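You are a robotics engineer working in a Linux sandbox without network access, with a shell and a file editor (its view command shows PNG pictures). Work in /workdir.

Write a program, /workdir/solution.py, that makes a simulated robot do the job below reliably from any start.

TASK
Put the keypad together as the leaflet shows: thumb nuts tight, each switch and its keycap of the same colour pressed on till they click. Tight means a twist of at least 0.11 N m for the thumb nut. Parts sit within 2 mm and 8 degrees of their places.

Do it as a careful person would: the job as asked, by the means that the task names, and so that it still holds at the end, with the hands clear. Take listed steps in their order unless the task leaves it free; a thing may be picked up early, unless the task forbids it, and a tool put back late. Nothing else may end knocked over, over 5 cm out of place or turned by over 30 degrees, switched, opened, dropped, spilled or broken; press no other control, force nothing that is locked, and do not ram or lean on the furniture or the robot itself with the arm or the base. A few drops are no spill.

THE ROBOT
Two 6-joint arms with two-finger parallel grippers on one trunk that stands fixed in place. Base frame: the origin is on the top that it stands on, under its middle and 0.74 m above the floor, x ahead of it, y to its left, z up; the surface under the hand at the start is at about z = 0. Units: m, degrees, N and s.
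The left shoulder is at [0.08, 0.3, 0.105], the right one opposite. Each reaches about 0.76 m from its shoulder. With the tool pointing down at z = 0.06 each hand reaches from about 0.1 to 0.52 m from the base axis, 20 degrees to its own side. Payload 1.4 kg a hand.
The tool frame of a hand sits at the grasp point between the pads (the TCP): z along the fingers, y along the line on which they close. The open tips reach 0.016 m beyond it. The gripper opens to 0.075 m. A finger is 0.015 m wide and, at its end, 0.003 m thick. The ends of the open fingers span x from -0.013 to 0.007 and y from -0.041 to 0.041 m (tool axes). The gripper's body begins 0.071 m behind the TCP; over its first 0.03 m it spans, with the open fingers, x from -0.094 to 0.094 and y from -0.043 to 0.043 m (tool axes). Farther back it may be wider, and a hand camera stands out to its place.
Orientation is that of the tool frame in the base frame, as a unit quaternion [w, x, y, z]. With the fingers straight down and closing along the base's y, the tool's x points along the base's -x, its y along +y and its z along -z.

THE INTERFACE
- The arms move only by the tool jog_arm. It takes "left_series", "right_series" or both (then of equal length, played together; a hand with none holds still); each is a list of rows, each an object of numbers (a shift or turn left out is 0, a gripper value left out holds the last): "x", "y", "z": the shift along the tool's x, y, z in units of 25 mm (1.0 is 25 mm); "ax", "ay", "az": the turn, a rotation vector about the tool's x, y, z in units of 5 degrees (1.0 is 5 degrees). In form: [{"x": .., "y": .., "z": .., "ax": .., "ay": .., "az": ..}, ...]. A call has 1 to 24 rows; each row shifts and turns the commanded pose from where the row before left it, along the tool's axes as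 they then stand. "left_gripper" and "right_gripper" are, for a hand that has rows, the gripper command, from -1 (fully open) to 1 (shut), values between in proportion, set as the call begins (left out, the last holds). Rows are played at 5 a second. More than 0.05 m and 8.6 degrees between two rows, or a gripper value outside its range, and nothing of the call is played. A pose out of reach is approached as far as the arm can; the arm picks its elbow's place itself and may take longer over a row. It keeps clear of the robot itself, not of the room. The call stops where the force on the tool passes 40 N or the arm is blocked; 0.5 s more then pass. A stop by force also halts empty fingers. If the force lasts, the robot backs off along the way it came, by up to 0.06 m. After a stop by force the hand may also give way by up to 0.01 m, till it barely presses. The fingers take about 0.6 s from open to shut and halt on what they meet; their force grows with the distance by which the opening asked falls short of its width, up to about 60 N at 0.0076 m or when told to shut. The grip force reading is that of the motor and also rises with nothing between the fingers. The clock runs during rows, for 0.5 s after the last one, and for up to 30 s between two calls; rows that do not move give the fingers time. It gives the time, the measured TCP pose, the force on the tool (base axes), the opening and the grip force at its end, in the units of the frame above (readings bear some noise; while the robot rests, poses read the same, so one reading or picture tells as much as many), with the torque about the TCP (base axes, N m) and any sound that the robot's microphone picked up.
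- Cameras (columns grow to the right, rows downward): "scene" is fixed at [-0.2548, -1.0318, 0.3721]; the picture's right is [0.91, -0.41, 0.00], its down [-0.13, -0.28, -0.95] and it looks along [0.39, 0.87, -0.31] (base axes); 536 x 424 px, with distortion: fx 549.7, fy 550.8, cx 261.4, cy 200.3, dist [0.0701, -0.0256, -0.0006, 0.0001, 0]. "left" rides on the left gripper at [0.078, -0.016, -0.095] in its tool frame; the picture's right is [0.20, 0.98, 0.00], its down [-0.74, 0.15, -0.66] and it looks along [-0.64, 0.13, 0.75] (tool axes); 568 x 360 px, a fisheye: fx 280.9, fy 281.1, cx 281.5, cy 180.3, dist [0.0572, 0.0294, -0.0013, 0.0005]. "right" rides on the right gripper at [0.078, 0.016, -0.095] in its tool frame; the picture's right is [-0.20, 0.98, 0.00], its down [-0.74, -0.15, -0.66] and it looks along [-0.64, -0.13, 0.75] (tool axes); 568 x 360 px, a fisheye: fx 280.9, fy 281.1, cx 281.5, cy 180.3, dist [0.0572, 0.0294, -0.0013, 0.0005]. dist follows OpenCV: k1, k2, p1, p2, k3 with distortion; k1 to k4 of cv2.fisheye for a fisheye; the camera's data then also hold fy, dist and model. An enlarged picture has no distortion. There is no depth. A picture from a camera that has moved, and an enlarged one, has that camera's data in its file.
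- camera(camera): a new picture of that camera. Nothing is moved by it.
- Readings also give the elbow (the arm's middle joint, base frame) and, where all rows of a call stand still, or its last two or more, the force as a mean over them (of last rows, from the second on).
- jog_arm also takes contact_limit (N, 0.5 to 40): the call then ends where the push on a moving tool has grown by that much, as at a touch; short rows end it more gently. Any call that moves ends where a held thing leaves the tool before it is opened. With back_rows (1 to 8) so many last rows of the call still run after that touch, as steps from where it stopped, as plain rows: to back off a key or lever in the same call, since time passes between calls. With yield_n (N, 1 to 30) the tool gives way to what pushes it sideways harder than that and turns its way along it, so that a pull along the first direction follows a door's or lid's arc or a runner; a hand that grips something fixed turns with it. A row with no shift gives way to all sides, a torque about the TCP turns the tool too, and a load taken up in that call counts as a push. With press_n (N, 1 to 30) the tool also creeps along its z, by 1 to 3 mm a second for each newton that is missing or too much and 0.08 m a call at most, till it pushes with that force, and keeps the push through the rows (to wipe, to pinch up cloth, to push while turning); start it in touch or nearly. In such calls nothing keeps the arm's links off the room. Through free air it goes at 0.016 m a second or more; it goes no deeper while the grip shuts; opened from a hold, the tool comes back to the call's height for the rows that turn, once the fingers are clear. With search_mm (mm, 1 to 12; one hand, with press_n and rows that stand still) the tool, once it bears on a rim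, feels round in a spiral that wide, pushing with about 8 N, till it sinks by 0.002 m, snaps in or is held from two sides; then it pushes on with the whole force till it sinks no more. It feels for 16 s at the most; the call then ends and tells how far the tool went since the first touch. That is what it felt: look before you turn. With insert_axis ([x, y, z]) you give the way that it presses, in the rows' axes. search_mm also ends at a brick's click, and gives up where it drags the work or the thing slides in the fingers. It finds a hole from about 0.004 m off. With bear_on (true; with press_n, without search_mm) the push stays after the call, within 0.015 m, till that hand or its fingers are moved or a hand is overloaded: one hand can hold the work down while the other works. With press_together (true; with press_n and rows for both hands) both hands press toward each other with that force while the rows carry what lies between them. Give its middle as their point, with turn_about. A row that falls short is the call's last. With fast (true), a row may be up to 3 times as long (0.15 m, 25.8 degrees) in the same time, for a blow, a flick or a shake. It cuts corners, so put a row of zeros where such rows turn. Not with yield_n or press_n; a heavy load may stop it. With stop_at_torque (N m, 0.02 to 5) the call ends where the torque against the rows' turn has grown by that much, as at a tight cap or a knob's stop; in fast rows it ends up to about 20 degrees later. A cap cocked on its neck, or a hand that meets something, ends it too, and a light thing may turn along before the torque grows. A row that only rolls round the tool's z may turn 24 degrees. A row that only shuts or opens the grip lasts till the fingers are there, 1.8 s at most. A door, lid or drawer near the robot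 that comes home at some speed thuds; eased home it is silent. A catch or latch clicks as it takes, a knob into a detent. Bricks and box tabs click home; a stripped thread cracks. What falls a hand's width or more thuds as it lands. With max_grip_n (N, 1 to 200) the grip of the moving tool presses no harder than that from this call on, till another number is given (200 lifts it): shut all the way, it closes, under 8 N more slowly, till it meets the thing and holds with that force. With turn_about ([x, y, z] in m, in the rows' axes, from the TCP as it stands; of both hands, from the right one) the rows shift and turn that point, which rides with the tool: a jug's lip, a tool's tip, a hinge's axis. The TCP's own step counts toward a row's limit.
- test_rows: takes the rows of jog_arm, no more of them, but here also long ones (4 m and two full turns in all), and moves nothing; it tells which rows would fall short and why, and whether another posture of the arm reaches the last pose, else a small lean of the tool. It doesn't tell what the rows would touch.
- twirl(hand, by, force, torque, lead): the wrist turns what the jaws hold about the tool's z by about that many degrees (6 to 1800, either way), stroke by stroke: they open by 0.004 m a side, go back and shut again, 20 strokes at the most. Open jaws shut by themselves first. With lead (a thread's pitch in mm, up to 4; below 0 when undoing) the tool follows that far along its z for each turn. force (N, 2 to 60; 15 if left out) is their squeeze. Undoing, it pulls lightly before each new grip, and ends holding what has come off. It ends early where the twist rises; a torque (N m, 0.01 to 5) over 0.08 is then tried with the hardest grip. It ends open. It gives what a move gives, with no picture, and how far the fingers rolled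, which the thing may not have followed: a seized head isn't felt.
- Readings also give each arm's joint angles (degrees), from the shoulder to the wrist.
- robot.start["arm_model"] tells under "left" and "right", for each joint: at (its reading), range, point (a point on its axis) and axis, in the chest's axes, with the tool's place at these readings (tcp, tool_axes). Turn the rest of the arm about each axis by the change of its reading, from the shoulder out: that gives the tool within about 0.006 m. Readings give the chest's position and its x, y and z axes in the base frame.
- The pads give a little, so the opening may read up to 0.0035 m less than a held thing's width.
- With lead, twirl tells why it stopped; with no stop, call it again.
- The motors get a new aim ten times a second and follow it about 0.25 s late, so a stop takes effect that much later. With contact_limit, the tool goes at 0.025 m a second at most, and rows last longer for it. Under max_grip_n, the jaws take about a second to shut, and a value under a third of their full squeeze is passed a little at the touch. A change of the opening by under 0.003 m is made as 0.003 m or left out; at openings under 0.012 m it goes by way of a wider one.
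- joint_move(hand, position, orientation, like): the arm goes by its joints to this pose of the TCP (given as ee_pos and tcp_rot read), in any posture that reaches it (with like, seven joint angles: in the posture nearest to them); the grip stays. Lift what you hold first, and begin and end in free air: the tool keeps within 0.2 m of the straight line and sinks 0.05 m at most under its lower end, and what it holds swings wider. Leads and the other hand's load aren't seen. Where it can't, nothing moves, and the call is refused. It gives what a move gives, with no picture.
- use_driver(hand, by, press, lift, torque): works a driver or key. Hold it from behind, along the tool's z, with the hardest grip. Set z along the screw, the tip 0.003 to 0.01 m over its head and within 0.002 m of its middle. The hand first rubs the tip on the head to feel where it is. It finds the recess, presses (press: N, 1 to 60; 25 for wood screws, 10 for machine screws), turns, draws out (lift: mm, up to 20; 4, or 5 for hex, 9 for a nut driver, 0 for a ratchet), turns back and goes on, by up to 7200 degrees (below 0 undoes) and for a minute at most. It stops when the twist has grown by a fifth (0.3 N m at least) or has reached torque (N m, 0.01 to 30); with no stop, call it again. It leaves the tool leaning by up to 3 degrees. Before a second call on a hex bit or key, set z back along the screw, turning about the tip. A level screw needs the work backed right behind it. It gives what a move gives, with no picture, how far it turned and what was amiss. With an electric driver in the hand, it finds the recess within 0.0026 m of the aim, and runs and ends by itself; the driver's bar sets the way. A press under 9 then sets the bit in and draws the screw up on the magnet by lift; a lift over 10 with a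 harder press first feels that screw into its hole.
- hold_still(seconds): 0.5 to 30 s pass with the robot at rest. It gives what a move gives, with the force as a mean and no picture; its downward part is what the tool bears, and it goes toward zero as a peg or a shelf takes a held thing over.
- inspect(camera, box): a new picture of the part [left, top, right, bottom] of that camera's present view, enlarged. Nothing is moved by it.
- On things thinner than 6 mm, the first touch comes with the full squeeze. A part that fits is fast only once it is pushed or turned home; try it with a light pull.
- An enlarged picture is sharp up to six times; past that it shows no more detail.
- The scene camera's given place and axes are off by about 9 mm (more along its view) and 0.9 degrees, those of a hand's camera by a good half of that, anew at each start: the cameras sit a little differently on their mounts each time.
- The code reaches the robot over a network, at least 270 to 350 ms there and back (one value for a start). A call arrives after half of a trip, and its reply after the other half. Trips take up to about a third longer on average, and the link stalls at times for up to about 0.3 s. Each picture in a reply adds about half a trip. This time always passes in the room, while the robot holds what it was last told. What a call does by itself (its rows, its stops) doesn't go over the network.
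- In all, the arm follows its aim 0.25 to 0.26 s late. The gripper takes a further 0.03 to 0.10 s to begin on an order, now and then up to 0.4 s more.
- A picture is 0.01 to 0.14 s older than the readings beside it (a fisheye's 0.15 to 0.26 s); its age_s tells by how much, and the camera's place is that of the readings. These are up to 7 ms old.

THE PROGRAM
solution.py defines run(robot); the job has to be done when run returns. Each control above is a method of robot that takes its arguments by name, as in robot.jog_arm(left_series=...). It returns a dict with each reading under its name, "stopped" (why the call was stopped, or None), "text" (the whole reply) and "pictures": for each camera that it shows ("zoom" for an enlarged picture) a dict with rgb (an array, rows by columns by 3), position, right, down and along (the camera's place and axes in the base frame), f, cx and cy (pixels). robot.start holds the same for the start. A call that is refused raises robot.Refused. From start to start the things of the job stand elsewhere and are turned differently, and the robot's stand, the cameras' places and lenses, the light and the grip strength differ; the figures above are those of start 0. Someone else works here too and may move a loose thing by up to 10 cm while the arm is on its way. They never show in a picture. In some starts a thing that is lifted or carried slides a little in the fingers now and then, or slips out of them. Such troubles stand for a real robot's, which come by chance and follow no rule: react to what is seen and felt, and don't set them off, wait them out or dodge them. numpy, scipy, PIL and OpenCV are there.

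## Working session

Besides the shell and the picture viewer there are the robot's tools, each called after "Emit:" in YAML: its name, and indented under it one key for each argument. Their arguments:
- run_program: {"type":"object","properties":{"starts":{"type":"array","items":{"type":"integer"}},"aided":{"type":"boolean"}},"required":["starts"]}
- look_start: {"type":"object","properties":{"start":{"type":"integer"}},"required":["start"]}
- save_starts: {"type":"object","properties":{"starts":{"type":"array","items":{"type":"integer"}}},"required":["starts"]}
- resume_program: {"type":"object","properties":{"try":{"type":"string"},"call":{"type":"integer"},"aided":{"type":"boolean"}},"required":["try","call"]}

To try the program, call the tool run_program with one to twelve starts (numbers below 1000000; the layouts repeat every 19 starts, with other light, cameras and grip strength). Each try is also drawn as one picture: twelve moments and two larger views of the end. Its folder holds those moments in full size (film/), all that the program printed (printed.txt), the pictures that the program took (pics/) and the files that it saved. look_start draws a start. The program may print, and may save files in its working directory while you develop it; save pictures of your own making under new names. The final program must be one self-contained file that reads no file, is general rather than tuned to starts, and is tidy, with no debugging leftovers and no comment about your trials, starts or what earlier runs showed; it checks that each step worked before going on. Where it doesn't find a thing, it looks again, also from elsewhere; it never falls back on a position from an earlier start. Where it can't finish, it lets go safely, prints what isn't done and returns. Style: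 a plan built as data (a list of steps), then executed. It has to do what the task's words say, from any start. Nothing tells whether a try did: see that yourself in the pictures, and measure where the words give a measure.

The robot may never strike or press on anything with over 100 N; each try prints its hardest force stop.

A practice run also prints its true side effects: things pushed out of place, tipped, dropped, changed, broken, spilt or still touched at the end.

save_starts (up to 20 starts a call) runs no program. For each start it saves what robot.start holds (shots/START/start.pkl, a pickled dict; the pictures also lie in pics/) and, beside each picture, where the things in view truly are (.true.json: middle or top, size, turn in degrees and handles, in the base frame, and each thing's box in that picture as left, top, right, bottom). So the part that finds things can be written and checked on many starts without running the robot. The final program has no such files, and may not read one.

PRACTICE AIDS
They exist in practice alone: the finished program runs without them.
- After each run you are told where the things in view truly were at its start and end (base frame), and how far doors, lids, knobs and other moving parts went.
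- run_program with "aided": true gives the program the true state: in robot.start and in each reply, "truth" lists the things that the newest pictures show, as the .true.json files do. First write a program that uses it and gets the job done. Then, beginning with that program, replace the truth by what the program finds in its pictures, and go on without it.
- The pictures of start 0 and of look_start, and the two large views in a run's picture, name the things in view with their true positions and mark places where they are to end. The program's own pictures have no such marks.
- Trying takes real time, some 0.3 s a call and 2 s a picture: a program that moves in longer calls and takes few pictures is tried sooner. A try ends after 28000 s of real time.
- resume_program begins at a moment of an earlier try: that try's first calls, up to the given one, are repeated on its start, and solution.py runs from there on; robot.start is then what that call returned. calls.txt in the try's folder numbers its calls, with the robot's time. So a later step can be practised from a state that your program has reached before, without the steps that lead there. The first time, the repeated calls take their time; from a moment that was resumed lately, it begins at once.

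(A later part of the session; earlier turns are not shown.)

```bash
cd /workdir; cat src/a_geom.py src/b_shapes.py src/c_fit.py
```

```text
import contextlib
import copy
import functools
import itertools
from dataclasses import dataclass, field

import cv2
import numpy as np
from scipy.spatial import ConvexHull
from scipy.spatial.distance import cdist
from scipy.spatial.transform import Rotation

MM = 0.001
DEG = np.pi / 180
X, Y, Z = np.eye(3)


# ---------------------------------------------------------------- geometry

def rot(vector):
    """Rotation matrix of a rotation vector."""
    return cv2.Rodrigues(np.asarray(vector, float))[0]


def rotvec(matrix):
    return Rotation.from_matrix(matrix).as_rotvec()


def pose(R=None, p=(0, 0, 0)):
    T = np.eye(4)
    if R is not None:
        T[:3, :3] = R
    T[:3, 3] = p
    return T


def shift(x=0.0, y=0.0, z=0.0):
    return pose(p=(x, y, z))


def turn(axis, degrees):
    return pose(rot(np.asarray(axis, float) * degrees * DEG))


def inv(T):
    return pose(T[:3, :3].T, -T[:3, :3].T @ T[:3, 3])


def apply(T, points):
    return np.asarray(points, float) @ T[:3, :3].T + T[:3, 3]


def unit(v):
    v = np.asarray(v, float)
    return v / np.maximum(np.linalg.norm(v, axis=-1, keepdims=True), 1e-12)


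def norm(v):
    return float(np.linalg.norm(v))


def angle(a, b):
    """Angle between two directions, in degrees."""
    return float(np.arccos(np.clip(unit(a) @ unit(b), -1, 1)) / DEG)


def heading(v):
    return float(np.arctan2(v[1], v[0]) / DEG)


def wrap(degrees, period=360.0):
    return (degrees + period / 2) % period - period / 2


def swing(a, b):
    """The shortest rotation that takes direction a to direction b."""
    axis = np.cross(unit(a), unit(b))
    if norm(axis) < 1e-9:
        axis = np.cross(a, X if abs(unit(a)[0]) < 0.9 else Y)
    return rot(unit(axis) * angle(a, b) * DEG)


def gap(A, B):
    """Distance (m) and angle (degrees) between two poses."""
    return norm(A[:3, 3] - B[:3, 3]), norm(rotvec(A[:3, :3].T @ B[:3, :3])) / DEG


def blend(A, B, share):
    w = rotvec(A[:3, :3].T @ B[:3, :3])
    return pose(A[:3, :3] @ rot(w * share), A[:3, 3] + share * (B[:3, 3] - A[:3, 3]))


def raised(T, dz):
    return shift(z=dz) @ T


def at_height(T, z):
    return raised(T, z - T[2, 3])


# ---------------------------------------------------------------- shapes of the parts

class Shape:
    """Convex solids and painted lines (given in mm), with points sampled along their edges."""

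    def __init__(self, step):
        self.step, self.solids, self.rows = step, [], []

    def _sample(self, a, b, n1, n2, out, smooth, cue, weight):
        length = norm(b - a)
        count = max(1, round(length / self.step))
        for share in (np.arange(count) + 0.5) / count:
            self.rows.append(((a + share * (b - a)) * MM, unit(b - a), n1, n2, out, smooth, cue,
                              weight * min(1.0, length / count / self.step)))

    def solid(self, corners, cue="", weight=1.0, edges=True, opaque=True):
        """A convex body. cue tells what its outline is known by; weight 0 only hides things."""
        corners = np.asarray(corners, float)
        hull = ConvexHull(corners)
        planes = np.unique(hull.equations.round(5), axis=0)
        if opaque:
            self.solids.append((planes[:, :3], -planes[:, 3] * MM, corners[hull.vertices] * MM, cue))
        for i, neighbours in enumerate(hull.neighbors if weight else []):
            for j in neighbours[neighbours > i]:
                n1, n2 = hull.equations[i, :3], hull.equations[j, :3]
                if n1 @ n2 < 0.99995:
                    a, b = corners[np.intersect1d(hull.simplices[i], hull.simplices[j])[:2]]
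                    smooth = n1 @ n2 > 0.8 or not edges
                    self._sample(a, b, n1, n2, unit(n1 + n2), smooth, cue, weight)
        return self

    def paint(self, outline, z, cue="", weight=1.0, facing=Z):
        """A closed line in a level face, anticlockwise."""
        points = np.c_[outline, np.full(len(outline), z)]
        for a, b in zip(points, np.roll(points, -1, 0)):
            self._sample(a, b, facing, facing, unit(np.cross(b - a, Z)), False, cue, weight)
        return self

    def done(self, columns=None):
        (self.points, self.tangents, self.n1, self.n2, self.out, self.smooth, self.cue,
         self.weight) = columns or (np.array(column) for column in zip(*self.rows))
        self.painted = np.all(self.n1 == self.n2, axis=1)
        self.corners = np.vstack([solid[2] for solid in self.solids])
        self.middle = (self.corners.min(0) + self.corners.max(0)) / 2
        return self

    def hull(self, cue=None):
        corners = np.vstack([s[2] for s in self.solids if cue in (None, s[3])])
        return corners[ConvexHull(corners).vertices]

    def hides(self, eye, points):
        """Which of the points lie behind one of the solids, seen from the eye (own frame)."""
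        hidden = np.zeros(len(points), bool)
        rays = eye - points
        directions = unit(rays)
        for normals, offsets, corners, _ in self.solids:
            toward = unit(eye - corners)
            axis = unit(toward.mean(0))
            spread = (toward @ axis).min()
            near = np.flatnonzero(~hidden & ((directions @ axis >= spread) | (spread < 0)))
            outside = points[near] @ normals.T - offsets + 0.06 * MM
            closing = rays[near] @ normals.T
            with np.errstate(divide="ignore", invalid="ignore"):
                t = -outside / closing
            enter = np.where(closing < 0, t, 0).max(1, initial=0)
            leave = np.where(closing > 0, t, 1).min(1, initial=1)
            hidden[near] = (enter < leave) & ~((closing == 0) & (outside > 0)).any(1)
        return hidden


def oblong(length, width, radius=0.0, at=(0, 0), arcs=4):
    """Outline of a rectangle with rounded corners."""
    points = []
    for k, sign in enumerate(((1, 1), (-1, 1), (-1, -1), (1, -1))):
        centre = np.multiply(sign, (length / 2 - radius, width / 2 - radius)) + at
        for a in (k + np.linspace(0, 1, arcs if radius else 1)) * np.pi / 2:
            points.append(centre + radius * np.array([np.cos(a), np.sin(a)]))
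    return np.array(points)


def circle(diameter, at=(0, 0), sides=24):
    a = np.arange(sides) * 2 * np.pi / sides
    return np.c_[np.cos(a), np.sin(a)] * diameter / 2 + at


def loft(*levels):
    """Corners of a body given as (height, outline) levels."""
    return np.vstack([np.c_[outline, np.full(len(outline), z)] for z, outline in levels])


def prism(outline, bottom, top):
    return loft((bottom, outline), (top, outline))


def joined(placed):
    """One shape made of several, each given with its pose."""
    whole, columns = Shape(0), []
    for shape, T in placed:
        R, p = T[:3, :3], T[:3, 3]
        whole.solids += [(n @ R.T, d + n @ R.T @ p, apply(T, corners), cue) for n, d, corners, cue in shape.solids]
        columns.append([apply(T, shape.points), *(v @ R.T for v in (shape.tangents, shape.n1, shape.n2, shape.out)),
                        shape.smooth, shape.cue, shape.weight])
    return whole.done([np.concatenate(column) for column in zip(*columns)])


COLOURS = ("red", "orange", "yellow", "green", "blue", "purple")
HOLES = (np.arange(6) - 2.5) * 19.05
STUDS = (-86.0, 86.0)
FINGER = ((16, -3.7, 7.0, 2.8), (2.3, -16.2, 7.0, 5.3), (-11.3, -25.7, 7.1, 7.6), (-30, -48, 7.3, 15),
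          (-43, -94, 7.45, 21), (-62, -94, 7.5, 24))  # along the tool's z: back edge, front edge and thickness


def case_shape():
    """The white stripe is on the -y side."""
    shape = Shape(1.5).solid(prism(oblong(203, 53.15, 5), 0.8, 11.3), weight=0.5)
    shape.solid(prism(oblong(116, 18), 11.3, 15.1), weight=0.5)
    for x in STUDS:
        shape.solid(prism(circle(16, (x, 0)), 11.3, 18), weight=2)
        stud = circle(4.93, (x, 0), 16)
        shape.solid(loft((18, stud), (29, stud), (29.6, circle(3.7, (x, 0), 16))), weight=1.5)
    for sign in itertools.product((-1, 1), repeat=2):
        shape.solid(prism(oblong(8.8, 3, at=np.multiply(sign, (61.7, 16.5))), 11.3, 16.4), weight=0.5)
        shape.solid(prism(oblong(3, 8.7, at=np.multiply(sign, (64.6, 13.65))), 11.3, 16.4), weight=0.5)
    return shape.paint(oblong(50.2, 4.4, at=(0, -24.2)), 11.4, "light", 2).done()


def board_shape():
    """The white stripe is on the -y side."""
    shape = Shape(1.2).solid(prism(oblong(126.1, 30), 0, 1.6))
    for x in HOLES:
        shape.paint(circle(4.2, (x, 0), 8), 1.6, "dark", 0.7)
        for at in ((x - 4, 3.2), (x + 2.5, 5.25)):
            shape.paint(oblong(3.3, 2.75, at=at), 1.8, "light", 0.7)
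    return shape.paint(oblong(50.3, 4.3, at=(0, -13.05)), 1.7, "light", 1.5).done()


def plate_shape():
    outline = oblong(194, 34, 4.2)
    shape = Shape(1.5).solid(prism(outline, 0, 4), weight=0.7, opaque=False)
    for side in (-1, 1):
        end = np.vstack([outline[outline[:, 0] > 0], [(HOLES[-1] + 7.2, y) for y in (-17, 17)]])
        shape.solid(prism(end * side, 0, 4), weight=0)
        shape.solid(prism(oblong(112, 9.8, at=(0, side * 12.1)), 0, 4), weight=0)
        shape.paint(circle(5.8, (side * STUDS[1], 0), 12), 4, "dark", 2)
    for x in HOLES:
        shape.paint(oblong(14.4, 14.4, at=(x, 0)), 4).paint(oblong(14.4, 14.4, at=(x, 0)), 0)
    for x in (HOLES[1:] + HOLES[:-1]) / 2:
        shape.solid(prism(oblong(4.65, 15, at=(x, 0)), 0, 4), weight=0)
    return shape.done()


def nut_shape():
    """The collar is underneath."""
    shape = Shape(0.6).solid(prism(circle(11, sides=32), 0, 3), "tint")
    rim = circle(18.4, sides=40)
    shape.solid(loft((2.9, rim), (11.4, rim), (12, circle(17, sides=40))), "tint")
    return shape.paint(circle(6.2), 12).paint(circle(5.6), 0, facing=-Z).done()


def switch_shape():
    def square(side, radius=0.85):
        return oblong(side, side, radius)

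    shape = Shape(0.6).solid(loft((0, square(12.8)), (1.15, square(14.1)), (4.5, square(14.1))), "dark", 0.4)
    shape.solid(prism(square(15.6, 0.4), 4.5, 5.7), "tint")
    shape.solid(loft((5.7, square(14.1)), (8, square(13.5)), (11.1, square(11.3))), "tint")
    shape.solid(prism(square(5.35, 0), 11.1, 12.2), "pale")
    for sides in ((4.1, 1.3), (1.3, 4.1)):
        shape.solid(prism(oblong(*sides), 12.2, 16.15), "pale")
    return shape.done()


def keycap_shape():
    body = loft((0, oblong(18, 18, 1.3)), (4.85, oblong(17.75, 17.75, 1.3)), (11.7, oblong(14.15, 14.15, 1.4)))
    shape = Shape(0.6).solid(body, "tint")
    shape.paint(oblong(4.4, 4.4), 0, "pale", facing=-Z)
    return shape.paint(circle(7.35), 11.7, "pale").paint(circle(4.6)[::-1], 11.7, "pale").done()


@functools.lru_cache(None)
def jaws(opening_mm):
    """The fingers and the gripper's body, in the tool frame."""
    shape = Shape(1.0).solid(prism(oblong(100, 86, at=(-44, 0)), -110, -62), weight=0)
    levels = [(z, np.array([[back, 0], [front, 0], [front + 0.4, thick], [back + 1, thick]]) + (0, opening_mm / 2))
              for z, back, front, thick in FINGER]
    for side, k in itertools.product((1, -1), range(5)):
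        shape.solid(loft(*levels[k:k + 2]) * (1, side, 1), "dark", float(k < 3), edges=False)
    return shape.done()


SHAPES = {"case": case_shape(), "board": board_shape(), "plate": plate_shape(), "nut": nut_shape(),
          "switch": switch_shape(), "keycap": keycap_shape()}
LARGE, SMALL = ("case", "board", "plate"), ("nut", "switch", "keycap")


# ---------------------------------------------------------------- pictures and pose fitting

class View:
    """A picture with its lens and the camera's pose (eye) in the base frame."""

    def __init__(self, picture, eye):
        self.rgb = np.ascontiguousarray(picture["rgb"]) if "rgb" in picture else None
        self.eye = eye
        self.f = np.array([picture["f"], picture.get("fy", picture["f"])])
        self.c = np.array([picture["cx"], picture["cy"]])
        self.lens = picture.get("model") if "dist" in picture else None
        self.dist = np.asarray(picture.get("dist", ()), float)
        self.cues, self.smoothed, self.colours = {}, {}, None

    @property
    def size(self):
        return np.array(self.rgb.shape[1::-1])

    def project(self, points):
        """Pixels of points of the base frame."""
        P = apply(inv(self.eye), points)
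        if self.lens == "fisheye":
            r = np.hypot(P[..., 0], P[..., 1]) + 1e-12
            a = np.arctan2(r, P[..., 2])
            bent = a * np.polyval(np.r_[self.dist[::-1], 1], np.minimum(a, 1.5) ** 2)
            return P[..., :2] * (bent / r)[..., None] * self.f + self.c
        flat = P[..., :2] / np.maximum(P[..., 2:], 1e-3)
        if self.lens:
            r2 = np.minimum((flat ** 2).sum(-1, keepdims=True), 1.0)
            flat = flat * (1 + self.dist[0] * r2 + self.dist[1] * r2 ** 2)
        return flat * self.f + self.c

    def rays(self, pixels):
        """Directions, in the base frame, in which these pixels look."""
        flat = ((np.asarray(pixels, float) - self.c) / self.f).reshape(-1, 1, 2)
        if self.lens:
            lens = cv2.fisheye if self.lens == "fisheye" else cv2
            flat = lens.undistortPoints(flat, np.eye(3), self.dist)
        rays = unit(np.c_[flat.reshape(-1, 2), np.ones(len(flat))]) @ self.eye[:3, :3].T
        return rays.reshape(np.shape(pixels)[:-1] + (3,))

    def on_level(self, pixels, z):
        """Where the rays of these pixels meet the level z."""
        rays = self.rays(pixels)
        reach = (z - self.eye[2, 3]) / np.minimum(rays[..., 2:], -1e-3)
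        return self.eye[:3, 3] + rays * reach

    def inside(self, pixels, margin=0):
        return np.all((pixels >= margin) & (pixels <= self.size - 1 - margin), axis=-1)

    def scale(self, point):
        """Pixels per metre at a point."""
        return self.f[0] / max(apply(inv(self.eye), point)[2], 0.01)

    def channels(self, blur):
        """Brightness, two colour differences and the cue pictures, smoothed."""
        key = blur, tuple(map(id, self.cues.values()))
        if key not in self.smoothed:
            r, g, b = self.rgb.astype(np.float32).transpose(2, 0, 1)
            layers = [(r + g + b) / 3, 0.8 * (r - g), 0.7 * ((r + g) / 2 - b), *self.cues.values()]
            self.smoothed[key] = [cv2.GaussianBlur(np.float32(a), (0, 0), blur) for a in layers]
        return self.smoothed[key]


@dataclass
class Fit:
    """A fitted pose, the share of its visible edges that were found, and its uncertainty."""
    T: np.ndarray
    score: float = 0.0
    seen: float = 0.0
    cov: np.ndarray = field(default_factory=lambda: np.eye(6))


def visible_edges(view, shape, T, hiders):
    """Indices of the shape's edge points that show in the view, and which of them are outline."""
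    eye = apply(inv(T), view.eye[:3, 3])
    toward = unit(eye - shape.points)
    f1, f2 = (toward * shape.n1).sum(1), (toward * shape.n2).sum(1)
    outline = (f1 > 0) != (f2 > 0)
    shown = outline | (~shape.smooth & (f1 > 0.05) & (f2 > 0.05))
    shown &= np.abs((toward * shape.tangents).sum(1)) < 0.97
    index = np.flatnonzero(shown & view.inside(view.project(apply(T, shape.points)), 4))
    index = index[~shape.hides(eye, shape.points[index])]
    for other, where in hiders:
        back = inv(where)
        index = index[~other.hides(apply(back, view.eye[:3, 3]), apply(back @ T, shape.points[index]))]
    return index, outline[index] | shape.painted[index]


def edge_profiles(view, shape, T, index, outline, reach, use_cues):
    """Edge strength across each edge point: its pixel, the normal, the offsets and the strengths."""
    P = apply(T, shape.points[index])
    pixel = view.project(P)
    along = unit(view.project(P + 1e-4 * shape.tangents[index] @ T[:3, :3].T) - pixel)
    across = along[:, ::-1] * (1, -1)
    outward = view.project(P + 1e-4 * shape.out[index] @ T[:3, :3].T) - pixel
    across *= np.where((across * outward).sum(1) < 0, -1, 1)[:, None]
    stride = 1.0 if reach <= 12 else 2.0 if reach <= 30 else 3.0
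    offsets = np.arange(-np.ceil(reach / stride) - 2, np.ceil(reach / stride) + 3) * stride
    grid = pixel[:, None] + offsets[None, :, None] * across[:, None]
    grids = [np.float32(grid + k * 1.5 * stride * along[:, None]) for k in (-1, 0, 1)]
    layers = view.channels(0.8 * stride)[:None if use_cues else 3]
    values = np.array([sum(cv2.remap(a, g, None, cv2.INTER_LINEAR, borderMode=cv2.BORDER_REPLICATE)
                           for g in grids) / 3 for a in layers])
    drop = values[:, :, :-2] - values[:, :, 2:]
    level = values[0].mean(1, keepdims=True) + 25
    strength = np.sqrt((drop[:3] ** 2).sum(0)) / level
    cue = np.where(outline, shape.cue[index], "")
    for name, sign in (("light", 1), ("dark", -1)):
        strength[cue == name] *= sign * drop[0][cue == name] > 0
    for name, fall in zip(view.cues if use_cues else (), drop[3:]):
        strength[cue == name] = 0.6 * fall[cue == name].clip(0)
    return pixel, across, offsets[1:-1], strength


def edge_peaks(offsets, strength):
    """Local maxima of the profiles: their places to a fraction of a pixel and their weights."""
    left, middle, right = strength[:, :-2], strength[:, 1:-1], strength[:, 2:]
    peak = (middle >= left) & (middle > right) & (middle > 0.02)
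    fraction = 0.5 * (left - right) / np.minimum(left - 2 * middle + right, -1e-9)
    place = offsets[1:-1] + (offsets[1] - offsets[0]) * fraction.clip(-0.5, 0.5)
    return place, np.where(peak, middle ** 2 / (middle ** 2 + 0.06 ** 2), 0)


def fit_shape(views, shape, T, reaches, hiders=(), prior=None):
    """Draw the shape onto the edges in the views, searching so far (mm) round by round.

    prior is (pose, spreads of x, y, z in m, spreads of the turns about them in degrees).
    """
    T0, spread_p, spread_r = prior or (T, (0.03,) * 3, (30,) * 3)
    stiffness = np.diag(1 / np.r_[spread_p, np.multiply(spread_r, DEG)] ** 2)
    result, seen_at = Fit(T), None
    for reach_mm in reaches:
        if seen_at is None or np.abs(apply(T - seen_at, shape.corners)).max() > np.ptp(shape.corners) / 50:
            seen_at, edges = T, [visible_edges(view, shape, T, hiders) for view in views]
        found = []
        for view, (index, outline) in zip(views, edges):
            if len(index):
                scale = view.scale(apply(T, shape.points[index].mean(0)))
                reach = float(np.clip(reach_mm * MM * scale, 2.5, 75))
                pixel, across, *profiles = edge_profiles(view, shape, T, index, outline, reach, reach > 5)
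                found.append((view, index, reach, pixel, across, *edge_peaks(*profiles)))
        if not found:
            return Fit(T)
        for sharpness in (0.6, 0.45, 0.33, 0.25):
            centre = apply(T, shape.middle)
            H, hits, total = stiffness.copy(), 0.0, 0.0
            g = stiffness @ np.r_[apply(T0, shape.middle) - centre, rotvec(T0[:3, :3] @ T[:3, :3].T)]
            for view, index, reach, pixel, across, place, merit in found:
                P = apply(T, shape.points[index])
                miss = place - ((view.project(P) - pixel) * across).sum(1)[:, None]
                width = max(reach * sharpness, 0.8)
                best = np.arange(len(P)), (merit * np.exp(-0.5 * (miss / (1.5 * width)) ** 2)).argmax(1)
                miss, weight = miss[best], shape.weight[index]
                pull = weight * merit[best] / (1 + (miss / width) ** 2) ** 2 / max(width, 1.5) ** 2
                C = apply(inv(view.eye), P)
                grad = across * view.f / C[:, 2:]
                grad = np.c_[grad, -(grad * C[:, :2]).sum(1) / C[:, 2]] @ view.eye[:3, :3].T
                J = np.c_[grad, np.cross(P - centre, grad)]
                H += J.T @ (J * pull[:, None])
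                g += J.T @ (pull * miss)
                hits += weight @ (merit[best] * np.exp(-0.5 * (miss / 1.5) ** 2))
                total += weight.sum()
            step = np.linalg.solve(H, g)
            T = pose(p=centre + step[:3]) @ pose(rot(step[3:])) @ pose(p=-centre) @ T
        result = Fit(T, hits / total, total, np.linalg.inv(H))
    return result


def cover(view, placed, margin=0):
    """Which pixels the given shapes, each with its pose, cover."""
    mask = np.zeros(view.size[::-1], np.uint8)
    for shape, T in placed:
        for solid in shape.solids:
            corners = apply(T, solid[2])
            points = np.vstack([corners, ((corners[:, None] + corners) / 2).reshape(-1, 3)]) if view.lens else corners
            cv2.fillConvexPoly(mask, cv2.convexHull(np.int32(view.project(points).clip(-3000, 3000))), 1)
    return cv2.dilate(mask, np.ones((2 * margin + 1,) * 2, np.uint8)) > 0


def overhead(view, centre, half, grain):
    """The view's picture as if its camera looked straight down, at grain metres a pixel."""
    height, count = view.eye[2, 3] - centre[2], int(2 * half / grain)
    corner = (view.eye[:2, 3] - centre[:2]) * (1, -1) / grain + (count - 1) / 2
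    flat = View({"f": height / grain, "cx": corner[0], "cy": corner[1]},
                pose(np.diag([1.0, -1, -1]), view.eye[:3, 3]))
    points = flat.on_level(np.stack(np.meshgrid(np.arange(count), np.arange(count)), -1), centre[2])
    pixels = view.project(points)
    blur = 0.4 * grain * view.scale(centre)
    source = cv2.GaussianBlur(view.rgb, (0, 0), blur) if blur > 0.6 else view.rgb
    flat.rgb = cv2.remap(source, np.float32(pixels), None, cv2.INTER_LINEAR, borderMode=cv2.BORDER_REPLICATE)
    clear = np.uint8(~cover(view, view.hiders, 3))
    flat.valid = (cv2.remap(clear, np.float32(pixels), None, cv2.INTER_NEAREST) > 0) & view.inside(pixels, 3)
    return flat


def edge_field(flat, blur):
    """Edge directions as complex numbers of twice their angle, faint edges counting less."""
    layers = flat.channels(0.8)[:3]
    total = sum((cv2.Sobel(a, -1, 1, 0) + 1j * cv2.Sobel(a, -1, 0, 1)) ** 2 for a in layers)
    total = total / (4 * (cv2.GaussianBlur(layers[0], (0, 0), 3) + 25)) ** 2
    total = np.complex64(total / (np.abs(total) + 0.07 ** 2) * flat.valid)
    pairs = total.view(np.float32).reshape(total.shape + (2,))
    return cv2.GaussianBlur(pairs, (0, 0), blur)


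def match_shape(flat, shape, T, turns, allowed, count=4):
    """The likeliest poses of a level shape in an overhead view, with its middle on an allowed pixel."""
    index, _ = visible_edges(flat, shape, T, ())
    P, centre = apply(T, shape.points[index]), apply(T, shape.middle)
    middle = flat.project(centre)
    places = (flat.project(P) - middle) @ (1, 1j)
    across = (flat.project(P + 1e-4 * shape.tangents[index] @ T[:3, :3].T) - middle) @ (1, 1j) - places
    across = -across ** 2 / np.abs(across) ** 2 * shape.weight[index] / shape.weight[index].sum()
    field_ = edge_field(flat, 1.2)
    spectrum = cv2.dft(field_)
    size = len(field_)
    found = []
    for degrees, scale in itertools.product(turns, (0.88, 0.94, 1.0, 1.06, 1.13)):
        spin = np.exp(-1j * degrees * DEG)
        spots = places * spin * scale
        template = np.zeros((size, size), np.complex64)
        np.add.at(template, (np.rint(spots.imag).astype(int) % size, np.rint(spots.real).astype(int) % size),
                  across * spin ** 2)
        product = cv2.mulSpectrums(spectrum, cv2.dft(template.view(np.float32).reshape(size, size, 2)), 0,
                                   conjB=True)
        scores = cv2.idft(product, flags=cv2.DFT_SCALE)[..., 0] * allowed
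        for _ in range(2):
            _, score, _, pixel = cv2.minMaxLoc(scores)
            cv2.circle(scores, pixel, 4, 0, -1)
            level = flat.eye[2, 3] - (flat.eye[2, 3] - centre[2]) / scale
            found.append((score, pose(p=flat.on_level(pixel, level)) @ turn(Z, degrees) @ pose(p=-centre) @ T))
    best = []
    for score, T in sorted(found, key=lambda item: -item[0]):
        pixel = flat.project(apply(T, shape.middle))
        if all(norm(pixel - other) > 4 or gap(T, B)[1] > 20 for _, B, other in best):
            best.append((score, T, pixel))
            if len(best) == count:
                break
    return [T for score, T, _ in best if score > 0]
```

```bash
cd /workdir; cat src/d_chain.py src/e_arm.py
```

```text
# ---------------------------------------------------------------- kinematics

JOINTS = [0, 1, 3, 4, 5, 6]


class Chain:
    """One arm's joints: base, shoulder, elbow, wrist pitch, wrist lean and roll, in degrees."""

    def __init__(self, model, chest):
        self.at = np.array(model["at"])[JOINTS]
        self.low, self.high = np.array(model["range"])[JOINTS].T
        self.points = np.array(model["point"])[JOINTS] + chest
        self.axes = unit(np.array(model["axis"])[JOINTS])
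        self.tool = pose(Rotation.from_matrix(np.transpose(model["tool_axes"])).as_matrix(),
                         np.add(model["tcp"], chest))
        self.foot = self.points[0] * (1, 1, 0)
        wrist = self.points[5] + self.axes[5] * ((self.points[4] - self.points[5]) @ self.axes[5])
        self.wrist = apply(inv(self.tool), wrist)
        self.shoulder = norm(self.points[1, :2] - self.foot[:2]), self.points[1, 2]
        self.links = np.linalg.norm(np.diff(np.vstack([self.points[1:4], wrist]), axis=0), axis=1)
        outward = unit((wrist - self.foot) * (1, 1, 0))
        self.signs = np.sign([self.axes[0] @ Z, 1, 1, 1, self.axes[4] @ outward,
                              self.axes[5] @ self.tool[:3, 2]])
        self.zero = self._bends(self.tool)

    def frames(self, q):
        """The tool's pose, and the joints' points and axes."""
        R, t, points, axes = np.eye(3), np.zeros(3), [], []
        for point, axis, change in zip(self.points, self.axes, (q - self.at) * DEG):
            points.append(R @ point + t)
            axes.append(R @ axis)
            step = rot(axes[-1] * change)
            R, t = step @ R, step @ (t - points[-1]) + points[-1]
        return pose(R, t) @ self.tool, np.array(points), np.array(axes)

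    def forward(self, q):
        return self.frames(q)[0]

    def _bends(self, T):
        wrist = apply(T, self.wrist) - self.foot
        base = np.arctan2(wrist[1], wrist[0])
        x, _, z = (rot(-base * Z) @ T[:3, :3]).T
        pitch = np.arctan2(-z[0], -z[2])
        upper, fore, hand = self.links
        ahead = np.hypot(*wrist[:2]) + hand * np.sin(pitch) - self.shoulder[0]
        up = wrist[2] + hand * np.cos(pitch) - self.shoulder[1]
        span = np.hypot(ahead, up)
        if not abs(upper - fore) < span < upper + fore:
            return None
        elbow = np.pi - np.arccos((upper ** 2 + fore ** 2 - span ** 2) / (2 * upper * fore))
        shoulder = np.arctan2(ahead, up) - np.arctan2(fore * np.sin(elbow), upper + fore * np.cos(elbow))
        back = rot(pitch * Y) @ -X
        roll = np.arctan2(np.cross(back, x) @ z, back @ x)
        return np.array([base, shoulder, elbow, pitch - shoulder - elbow, np.arcsin(z[1]), roll]) / DEG

    def solve(self, T, margin=0.0):
        """Joint angles for a tool pose, or None where they would not keep the margin to their stops."""
        bends = self._bends(T)
        if bends is None:
            return None
        middle = (self.low + self.high) / 2
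        q = middle + wrap(self.at + self.signs * (bends - self.zero) - middle)
        return q if self.slack(q) >= margin else None

    def slack(self, q):
        return min((q - self.low).min(), (self.high - q).min())

    def lifted(self, q, height):
        """The posture swung up at the shoulder till the tool is about this much higher."""
        reach = max(norm((self.forward(q)[:3, 3] - self.foot)[:2]), 0.2)
        return q - np.eye(6)[1] * self.signs[1] * height / reach / DEG


# ---------------------------------------------------------------- the arms

class Trouble(Exception):
    """A step went wrong in a way that may be mended by trying again."""


DOWN = np.diag([-1.0, 1, -1])
WIDEST = 0.075
TIP = 0.016
STILL = {"z": 0}

# What the readings miss, as a mean and a spread: the joints' zeros (degrees), the sag of five joints,
# a turn (degrees) and a shift (mm) of the arm's foot, and a turn and a shift of the hand.
ERROR_MEAN = np.array([0, 0.2, 0.3, -1, 0, 0, 0.15, -0.08, 0.71, 0.83, 1.26, 0, -1.45, 0,
                       0, 0, 0, 0, 0, 0, 0, 0, 0])
ERROR_SPREAD = np.array([0.35, 0.3, 0.3, 3.5, 2.5, 3, 0.03, 0.06, 0.1, 0.1, 0.3, 0.25, 0.2, 0.25,
                         4, 4, 2, 0.2, 0.2, 0.5, 1.5, 0.8, 0.6])


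def eye_of(picture):
    axes = np.transpose([picture["right"], picture["down"], picture["along"]])
    return pose(Rotation.from_matrix(axes).as_matrix(), picture["position"])


def row_between(A, B):
    step = inv(A) @ B
    values = np.r_[step[:3, 3] / 0.025, rotvec(step[:3, :3]) / DEG / 5]
    return dict(zip(("x", "y", "z", "ax", "ay", "az"), values.tolist()))


class HandView(View):
    """A picture from a hand's camera, placed by the arm's readings."""

    def __init__(self, picture, arm):
        super().__init__(picture, None)
        self.arm, self.read, self.q, self.carried = arm, arm.read, arm.q, arm.carried()
        self.refresh()

    def refresh(self):
        """Take up what has since been learnt about the arm's errors."""
        self.tool = self.arm.corrected(self.read, self.q)
        self.eye, self.hiders = self.tool @ self.arm.mount, [(shape, self.tool @ T) for shape, T in self.carried]

    def empty_handed(self):
        """The same view with the fingers alone taken to hide things."""
        view = copy.copy(self)
        view.hiders, view.cues = self.hiders[:1], {}
        return view


class Link:
    """The robot, its newest readings and the snaps that it has heard."""

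    def __init__(self, robot):
        self.robot, self.readings, self.snaps = robot, dict(robot.start), 0

    def call(self, control, **arguments):
        try:
            reply = getattr(self.robot, control)(**arguments)
        except self.robot.Refused as refusal:
            raise Trouble(f"{control} was refused: {refusal}") from None
        self.readings.update(reply)
        self.snaps += any(line.startswith("heard") and ("snap" in line or "click" in line)
                          for line in reply["text"].splitlines())
        return reply


class Arm:
    """One arm. Its poses are corrected for what the readings miss, unless they are called read."""

    def __init__(self, link, name):
        start = link.robot.start
        self.link, self.name, self.side = link, name, 1 if name == "left" else -1
        self.chain = Chain(start["arm_model"][name], np.array(start["chest position"]))
        self.lens = start["pictures"][name]
        self.stated_mount = self.mount = inv(self.read) @ eye_of(self.lens)
        self.errors, self._at_start = ERROR_MEAN.copy(), 0.0
        self._at_start = self.leverage(self.chain.at)[:3, :14]
        self.part, self.grip, self.grip_score = None, None, 0.0
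        self.mount_known, self.parking = False, self.q
        self.blind_spot = cover(self.camera(), [(jaws(13), self.pose)], 14)

    # ---- readings

    @property
    def read(self):
        w, x, y, z = self.link.readings[self.name + "_tcp_rot"]
        return pose(Rotation.from_quat([x, y, z, w]).as_matrix(), self.link.readings[self.name + "_ee_pos"])

    @property
    def q(self):
        return np.array(self.link.readings[self.name + "_joint angles"])[JOINTS]

    @property
    def opening(self):
        return self.link.readings[self.name + "_grip_width"]

    @property
    def force(self):
        return np.array(self.link.readings[self.name + "_ft_force"])

    @property
    def twist(self):
        """The torque on the tool about the vertical."""
        return self.link.readings[self.name + "_torque"][2]

    @property
    def pose(self):
        return self.corrected(self.read, self.q)

    def station(self, azimuth, radius, height, roll=0):
        """A pose with the tool pointing down; angles count outward, away from the other arm."""
        around = rot(Z * self.side * azimuth * DEG)
        return pose(rot(Z * self.side * roll * DEG) @ around @ DOWN, self.chain.foot + around @ (radius, 0, height))

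    def leverage(self, q):
        """How each of the errors shifts and turns the tool at these joint angles."""
        T, points, axes = self.chain.frames(q)
        p, R, same, none = T[:3, 3], T[:3, :3], np.eye(3), np.zeros((3, 3))
        joints = np.vstack([np.cross(axes, p - points).T, axes.T]) * DEG
        load = 10 * (np.cross(apply(T, (-0.03, 0, -0.09)) - points, -Z) * axes).sum(1)
        columns = np.hstack([joints, (joints * load)[:, 1:],
                             np.vstack([np.cross(same, p - self.chain.foot).T, same]) * DEG,
                             np.vstack([same, none]) * MM, np.vstack([none, R]) * DEG, np.vstack([R, none]) * MM])
        columns[:3, :14] -= self._at_start
        return columns

    def corrected(self, read, q):
        error = self.leverage(q) @ self.errors
        return pose(rot(error[3:]) @ read[:3, :3], read[:3, 3] + error[:3])

    def to_read(self, T, q):
        """What the readings are when the tool is at T, with the joints near q."""
        error = self.leverage(q) @ self.errors
        return pose(rot(-error[3:]) @ T[:3, :3], T[:3, 3] - error[:3])

    def joints(self, T, margin=3.0):
        """Joint angles that bring the tool to T, or None."""
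        q = self.chain.solve(T, margin - 12)
        for last in (margin - 3, margin):
            q = q if q is None else self.chain.solve(self.to_read(T, q), last)
        return q

    # ---- motion

    def play(self, rows, may_stop=False, **options):
        """Play rows. A stop is a trouble unless it may stop; then it tells whether it did."""
        for first in range(0, len(rows), 24):
            reply = self.link.call("jog_arm", **{self.name + "_series": rows[first:first + 24]}, **options)
            if reply["stopped"] and may_stop:
                return True
            if reply["stopped"]:
                raise Trouble(f"the {self.name} arm was {reply['stopped']}")
        return False

    def trace(self, poses, rest=0, **options):
        """Go through these read poses, taking the first one for where the tool stands."""
        return self.play([row_between(*pair) for pair in zip(poses, poses[1:])] + [STILL] * rest, **options)

    def aim(self, T):
        """The read pose that brings the tool to T."""
        q = self.joints(T, -3)
        if q is None:
            raise Trouble(f"a pose is out of the {self.name} arm's reach")
        return self.to_read(T, q)

    def move(self, T, step=0.02, **options):
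        """Go straight toward a pose, by as much as the readings say is missing."""
        start, goal = self.read, self.aim(T)
        distance, degrees = gap(start, goal)
        count = int(max(distance / step, degrees / 6)) + 1
        return self.trace([blend(start, goal, k / count) for k in range(count + 1)], **options)

    def settle(self, T, within=0.9 * MM, tries=4):
        """Go to a pose and mend what the joints' friction leaves over."""
        owed = np.zeros(3)
        for count in range(tries):
            self.move(T, rest=1)
            distance, degrees = gap(self.pose, T)
            owed += (T - self.pose)[:3, 3] * (count > 0)
            if (distance < within and degrees < within / MM) or norm(owed) > 4 * MM:
                break

    def path(self, postures):
        """Read poses along the way by the joints from here through these postures."""
        poses, step = [self.chain.forward(self.q)], 0.03 if self.part else 0.045
        for a, b in zip([self.q] + postures, postures):
            for count in itertools.count(int(np.abs(b - a).max() / 12) + 1):
                leg = [self.chain.forward(a + (b - a) * k / count) for k in range(count + 1)]
                if np.all(np.max([gap(*pair) for pair in zip(leg, leg[1:])], 0) < (step, 8.4)):
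                    break
            poses += leg[1:]
        return poses

    def can_trace(self, poses):
        """Whether the robot itself finds these read poses within its reach and clear of its body."""
        poses = [poses[round(k)] for k in np.linspace(0, len(poses) - 1, min(len(poses), 25))]
        rows = [row_between(*pair) for pair in zip(poses, poses[1:])]
        return "fall short" not in self.link.call("test_rows", **{self.name + "_series": rows})["text"]

    def rise(self, height):
        """Go up by this much, swinging in where the arm can't go straight up."""
        goal = raised(self.pose, height)
        if self.joints(goal, 1) is None:
            self.trace(self.path([self.chain.lifted(self.q, height)]), rest=1)
        else:
            self.settle(goal, 0.2 * height, 3)

    def open(self, width):
        self.play([STILL], **{self.name + "_gripper": 1 - 2 * min(width / WIDEST, 1)})

    def shut(self, force):
        self.play([STILL] * 2, max_grip_n=force, **{self.name + "_gripper": 1})

    def wiggle(self, radius):
        """Go round in a level spiral and come back to its middle."""
        t = np.linspace(0, 1, 23)
        spiral = np.r_[radius * np.minimum(1.2 * t, 1) * np.exp(6j * np.pi * t), 0]
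        self.trace([shift(point.real, point.imag) @ self.read for point in spiral])

    def press(self, force, rows):
        """Push straight down with this force."""
        self.play([STILL] * rows, press_n=force, insert_axis=(-self.read[2, :3]).tolist())

    # ---- the hand's camera

    def camera(self, T=None):
        return View(self.lens, (self.pose if T is None else T) @ self.mount)

    def carried(self):
        """The shapes that ride with the tool, each with its pose in the tool frame."""
        return [(jaws(round(self.opening / MM)), np.eye(4))] + ([(self.part.shape, self.grip)] if self.part else [])

    def overlooks(self, T, points):
        """How well these points of the table would show from a tool pose, from 0 to 1."""
        camera = self.camera(T)
        pixels = camera.project(points)
        clear = cv2.remap(np.uint8(~self.blind_spot), np.float32(pixels), None, cv2.INTER_NEAREST)
        distance = np.linalg.norm(points - camera.eye[:3, 3], axis=-1)
        return clear * camera.inside(pixels, 18) * np.clip((0.56 - distance) / 0.18, 0, 1)

    def look(self, points=None, margin=0.0):
        """A picture: the whole view, or the part of it that shows these points with a margin (m)."""
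        if points is None:
            return HandView(self.link.call("camera", camera=self.name)["pictures"][self.name], self)
        camera, points = self.camera(), np.atleast_2d(points)
        pixels = camera.project(points).clip(0, camera.size)
        half = np.ptp(pixels, axis=0).max() / 2 + margin * camera.scale(points.mean(0))
        half = int(np.clip(half, 47, camera.size[1] // 2))
        middle = ((pixels.min(0) + pixels.max(0)) / 2).clip(half, camera.size - half).astype(int)
        box = [*(middle - half).tolist(), *(middle + half).tolist()]
        return HandView(self.link.call("inspect", camera=self.name, box=box)["pictures"]["zoom"], self)

    def find_mount(self):
        """Find where the camera truly sits, from the outlines of the fingers."""
        self.open(0.07)
        views = [self.look(apply(self.pose, (0, y, 0.006)), 0.024) for y in (-0.035, 0.035)]
        for view in views:
            view.eye = self.stated_mount
        shape, prior = jaws(round(self.opening / MM, 1)), (np.eye(4), (0.008,) * 3, (0.4,) * 3)
        fits = [fit_shape(views, shape, shift(d * MM, y * MM, d * MM), (5, 3, 1.5, 0.8, 0.4), prior=prior)
                for y in (-5, 0, 5) for d in (-6, 0, 6)]
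        best = max(fits, key=lambda fit: fit.score)
        if best.score > 0.35:
            self.mount, self.mount_known = inv(best.T) @ self.stated_mount, True


class Calibration:
    """Learns both arms' errors from things that are seen more than once, lie level or at a known height."""

    def __init__(self, arms):
        self.arms, self.sightings, self.places = arms, [], {}

    def add(self, view, fit, middle, key, height=None):
        """A fit of the thing known as key, with its middle in its own frame; with a height, it lies level there."""
        to_tool = inv(view.tool)
        point, R = apply(fit.T, middle), to_tool[:3, :3]
        self.places.setdefault(key, point)
        ray = (point - view.eye[:3, 3]) * (0.1 * norm(point - view.eye[:3, 3]) if height is None else 0.004)
        spread = R @ (4 * fit.cov[:3, :3] + np.eye(3) * (0.8 * MM) ** 2 + np.outer(ray, ray)) @ R.T
        tilt = np.inf if height is None else np.sqrt(2 * np.trace(fit.cov[3:5, 3:5]) + (0.3 * DEG) ** 2)
        self.sightings.append((view.arm, view.read, view.arm.leverage(view.q), key, apply(to_tool, point),
                               R @ fit.T[:3, 2], np.linalg.inv(np.linalg.cholesky(spread)), tilt,
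                               None if height is None else height + middle[2]))
        for _ in range(2):
            self._adjust()

    def _adjust(self):
        count = len(ERROR_MEAN)
        spot = {key: 2 * count + 3 * k for k, key in enumerate(self.places)}
        H = np.diag(np.r_[np.tile(ERROR_SPREAD ** -2, 2), np.ones(3 * len(spot))])
        g = np.zeros(len(H))
        g[:2 * count] = np.concatenate([(ERROR_MEAN - arm.errors) / ERROR_SPREAD ** 2 for arm in self.arms])
        for arm, read, leverage, key, point, up, whiten, tilt, height in self.sightings:
            error = leverage @ arm.errors
            R = rot(error[3:]) @ read[:3, :3]
            lever, up, whiten = R @ point, R @ up, whiten @ R.T
            place, moves = read[:3, 3] + error[:3] + lever, leverage[:3] + np.cross(leverage[3:].T, lever).T
            J, miss = np.zeros((6, count + 3)), np.zeros(6)
            J[:3], miss[:3] = whiten @ np.c_[moves, -np.eye(3)], whiten @ (self.places[key] - place)
            J[3:5, :count], miss[3:5] = np.cross(leverage[3:].T, up).T[:2] / tilt, -up[:2] / tilt
            if height is not None:
                J[5, :count], miss[5] = moves[2] / MM, (height - place[2]) / MM
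            trust = 1 / (1 + np.repeat([norm(miss[:3]), norm(miss[3:5]), miss[5]], (3, 2, 1)) ** 2 / 9)
            index = np.r_[self.arms.index(arm) * count + np.arange(count), spot[key] + np.arange(3)]
            H[np.ix_(index, index)] += J.T @ (J * trust[:, None])
            g[index] += J.T @ (trust * miss)
        step = np.linalg.solve(H, g)
        for k, arm in enumerate(self.arms):
            arm.errors += step[k * count:(k + 1) * count]
        for key, first in spot.items():
            self.places[key] = self.places[key] + step[first:first + 3]
```

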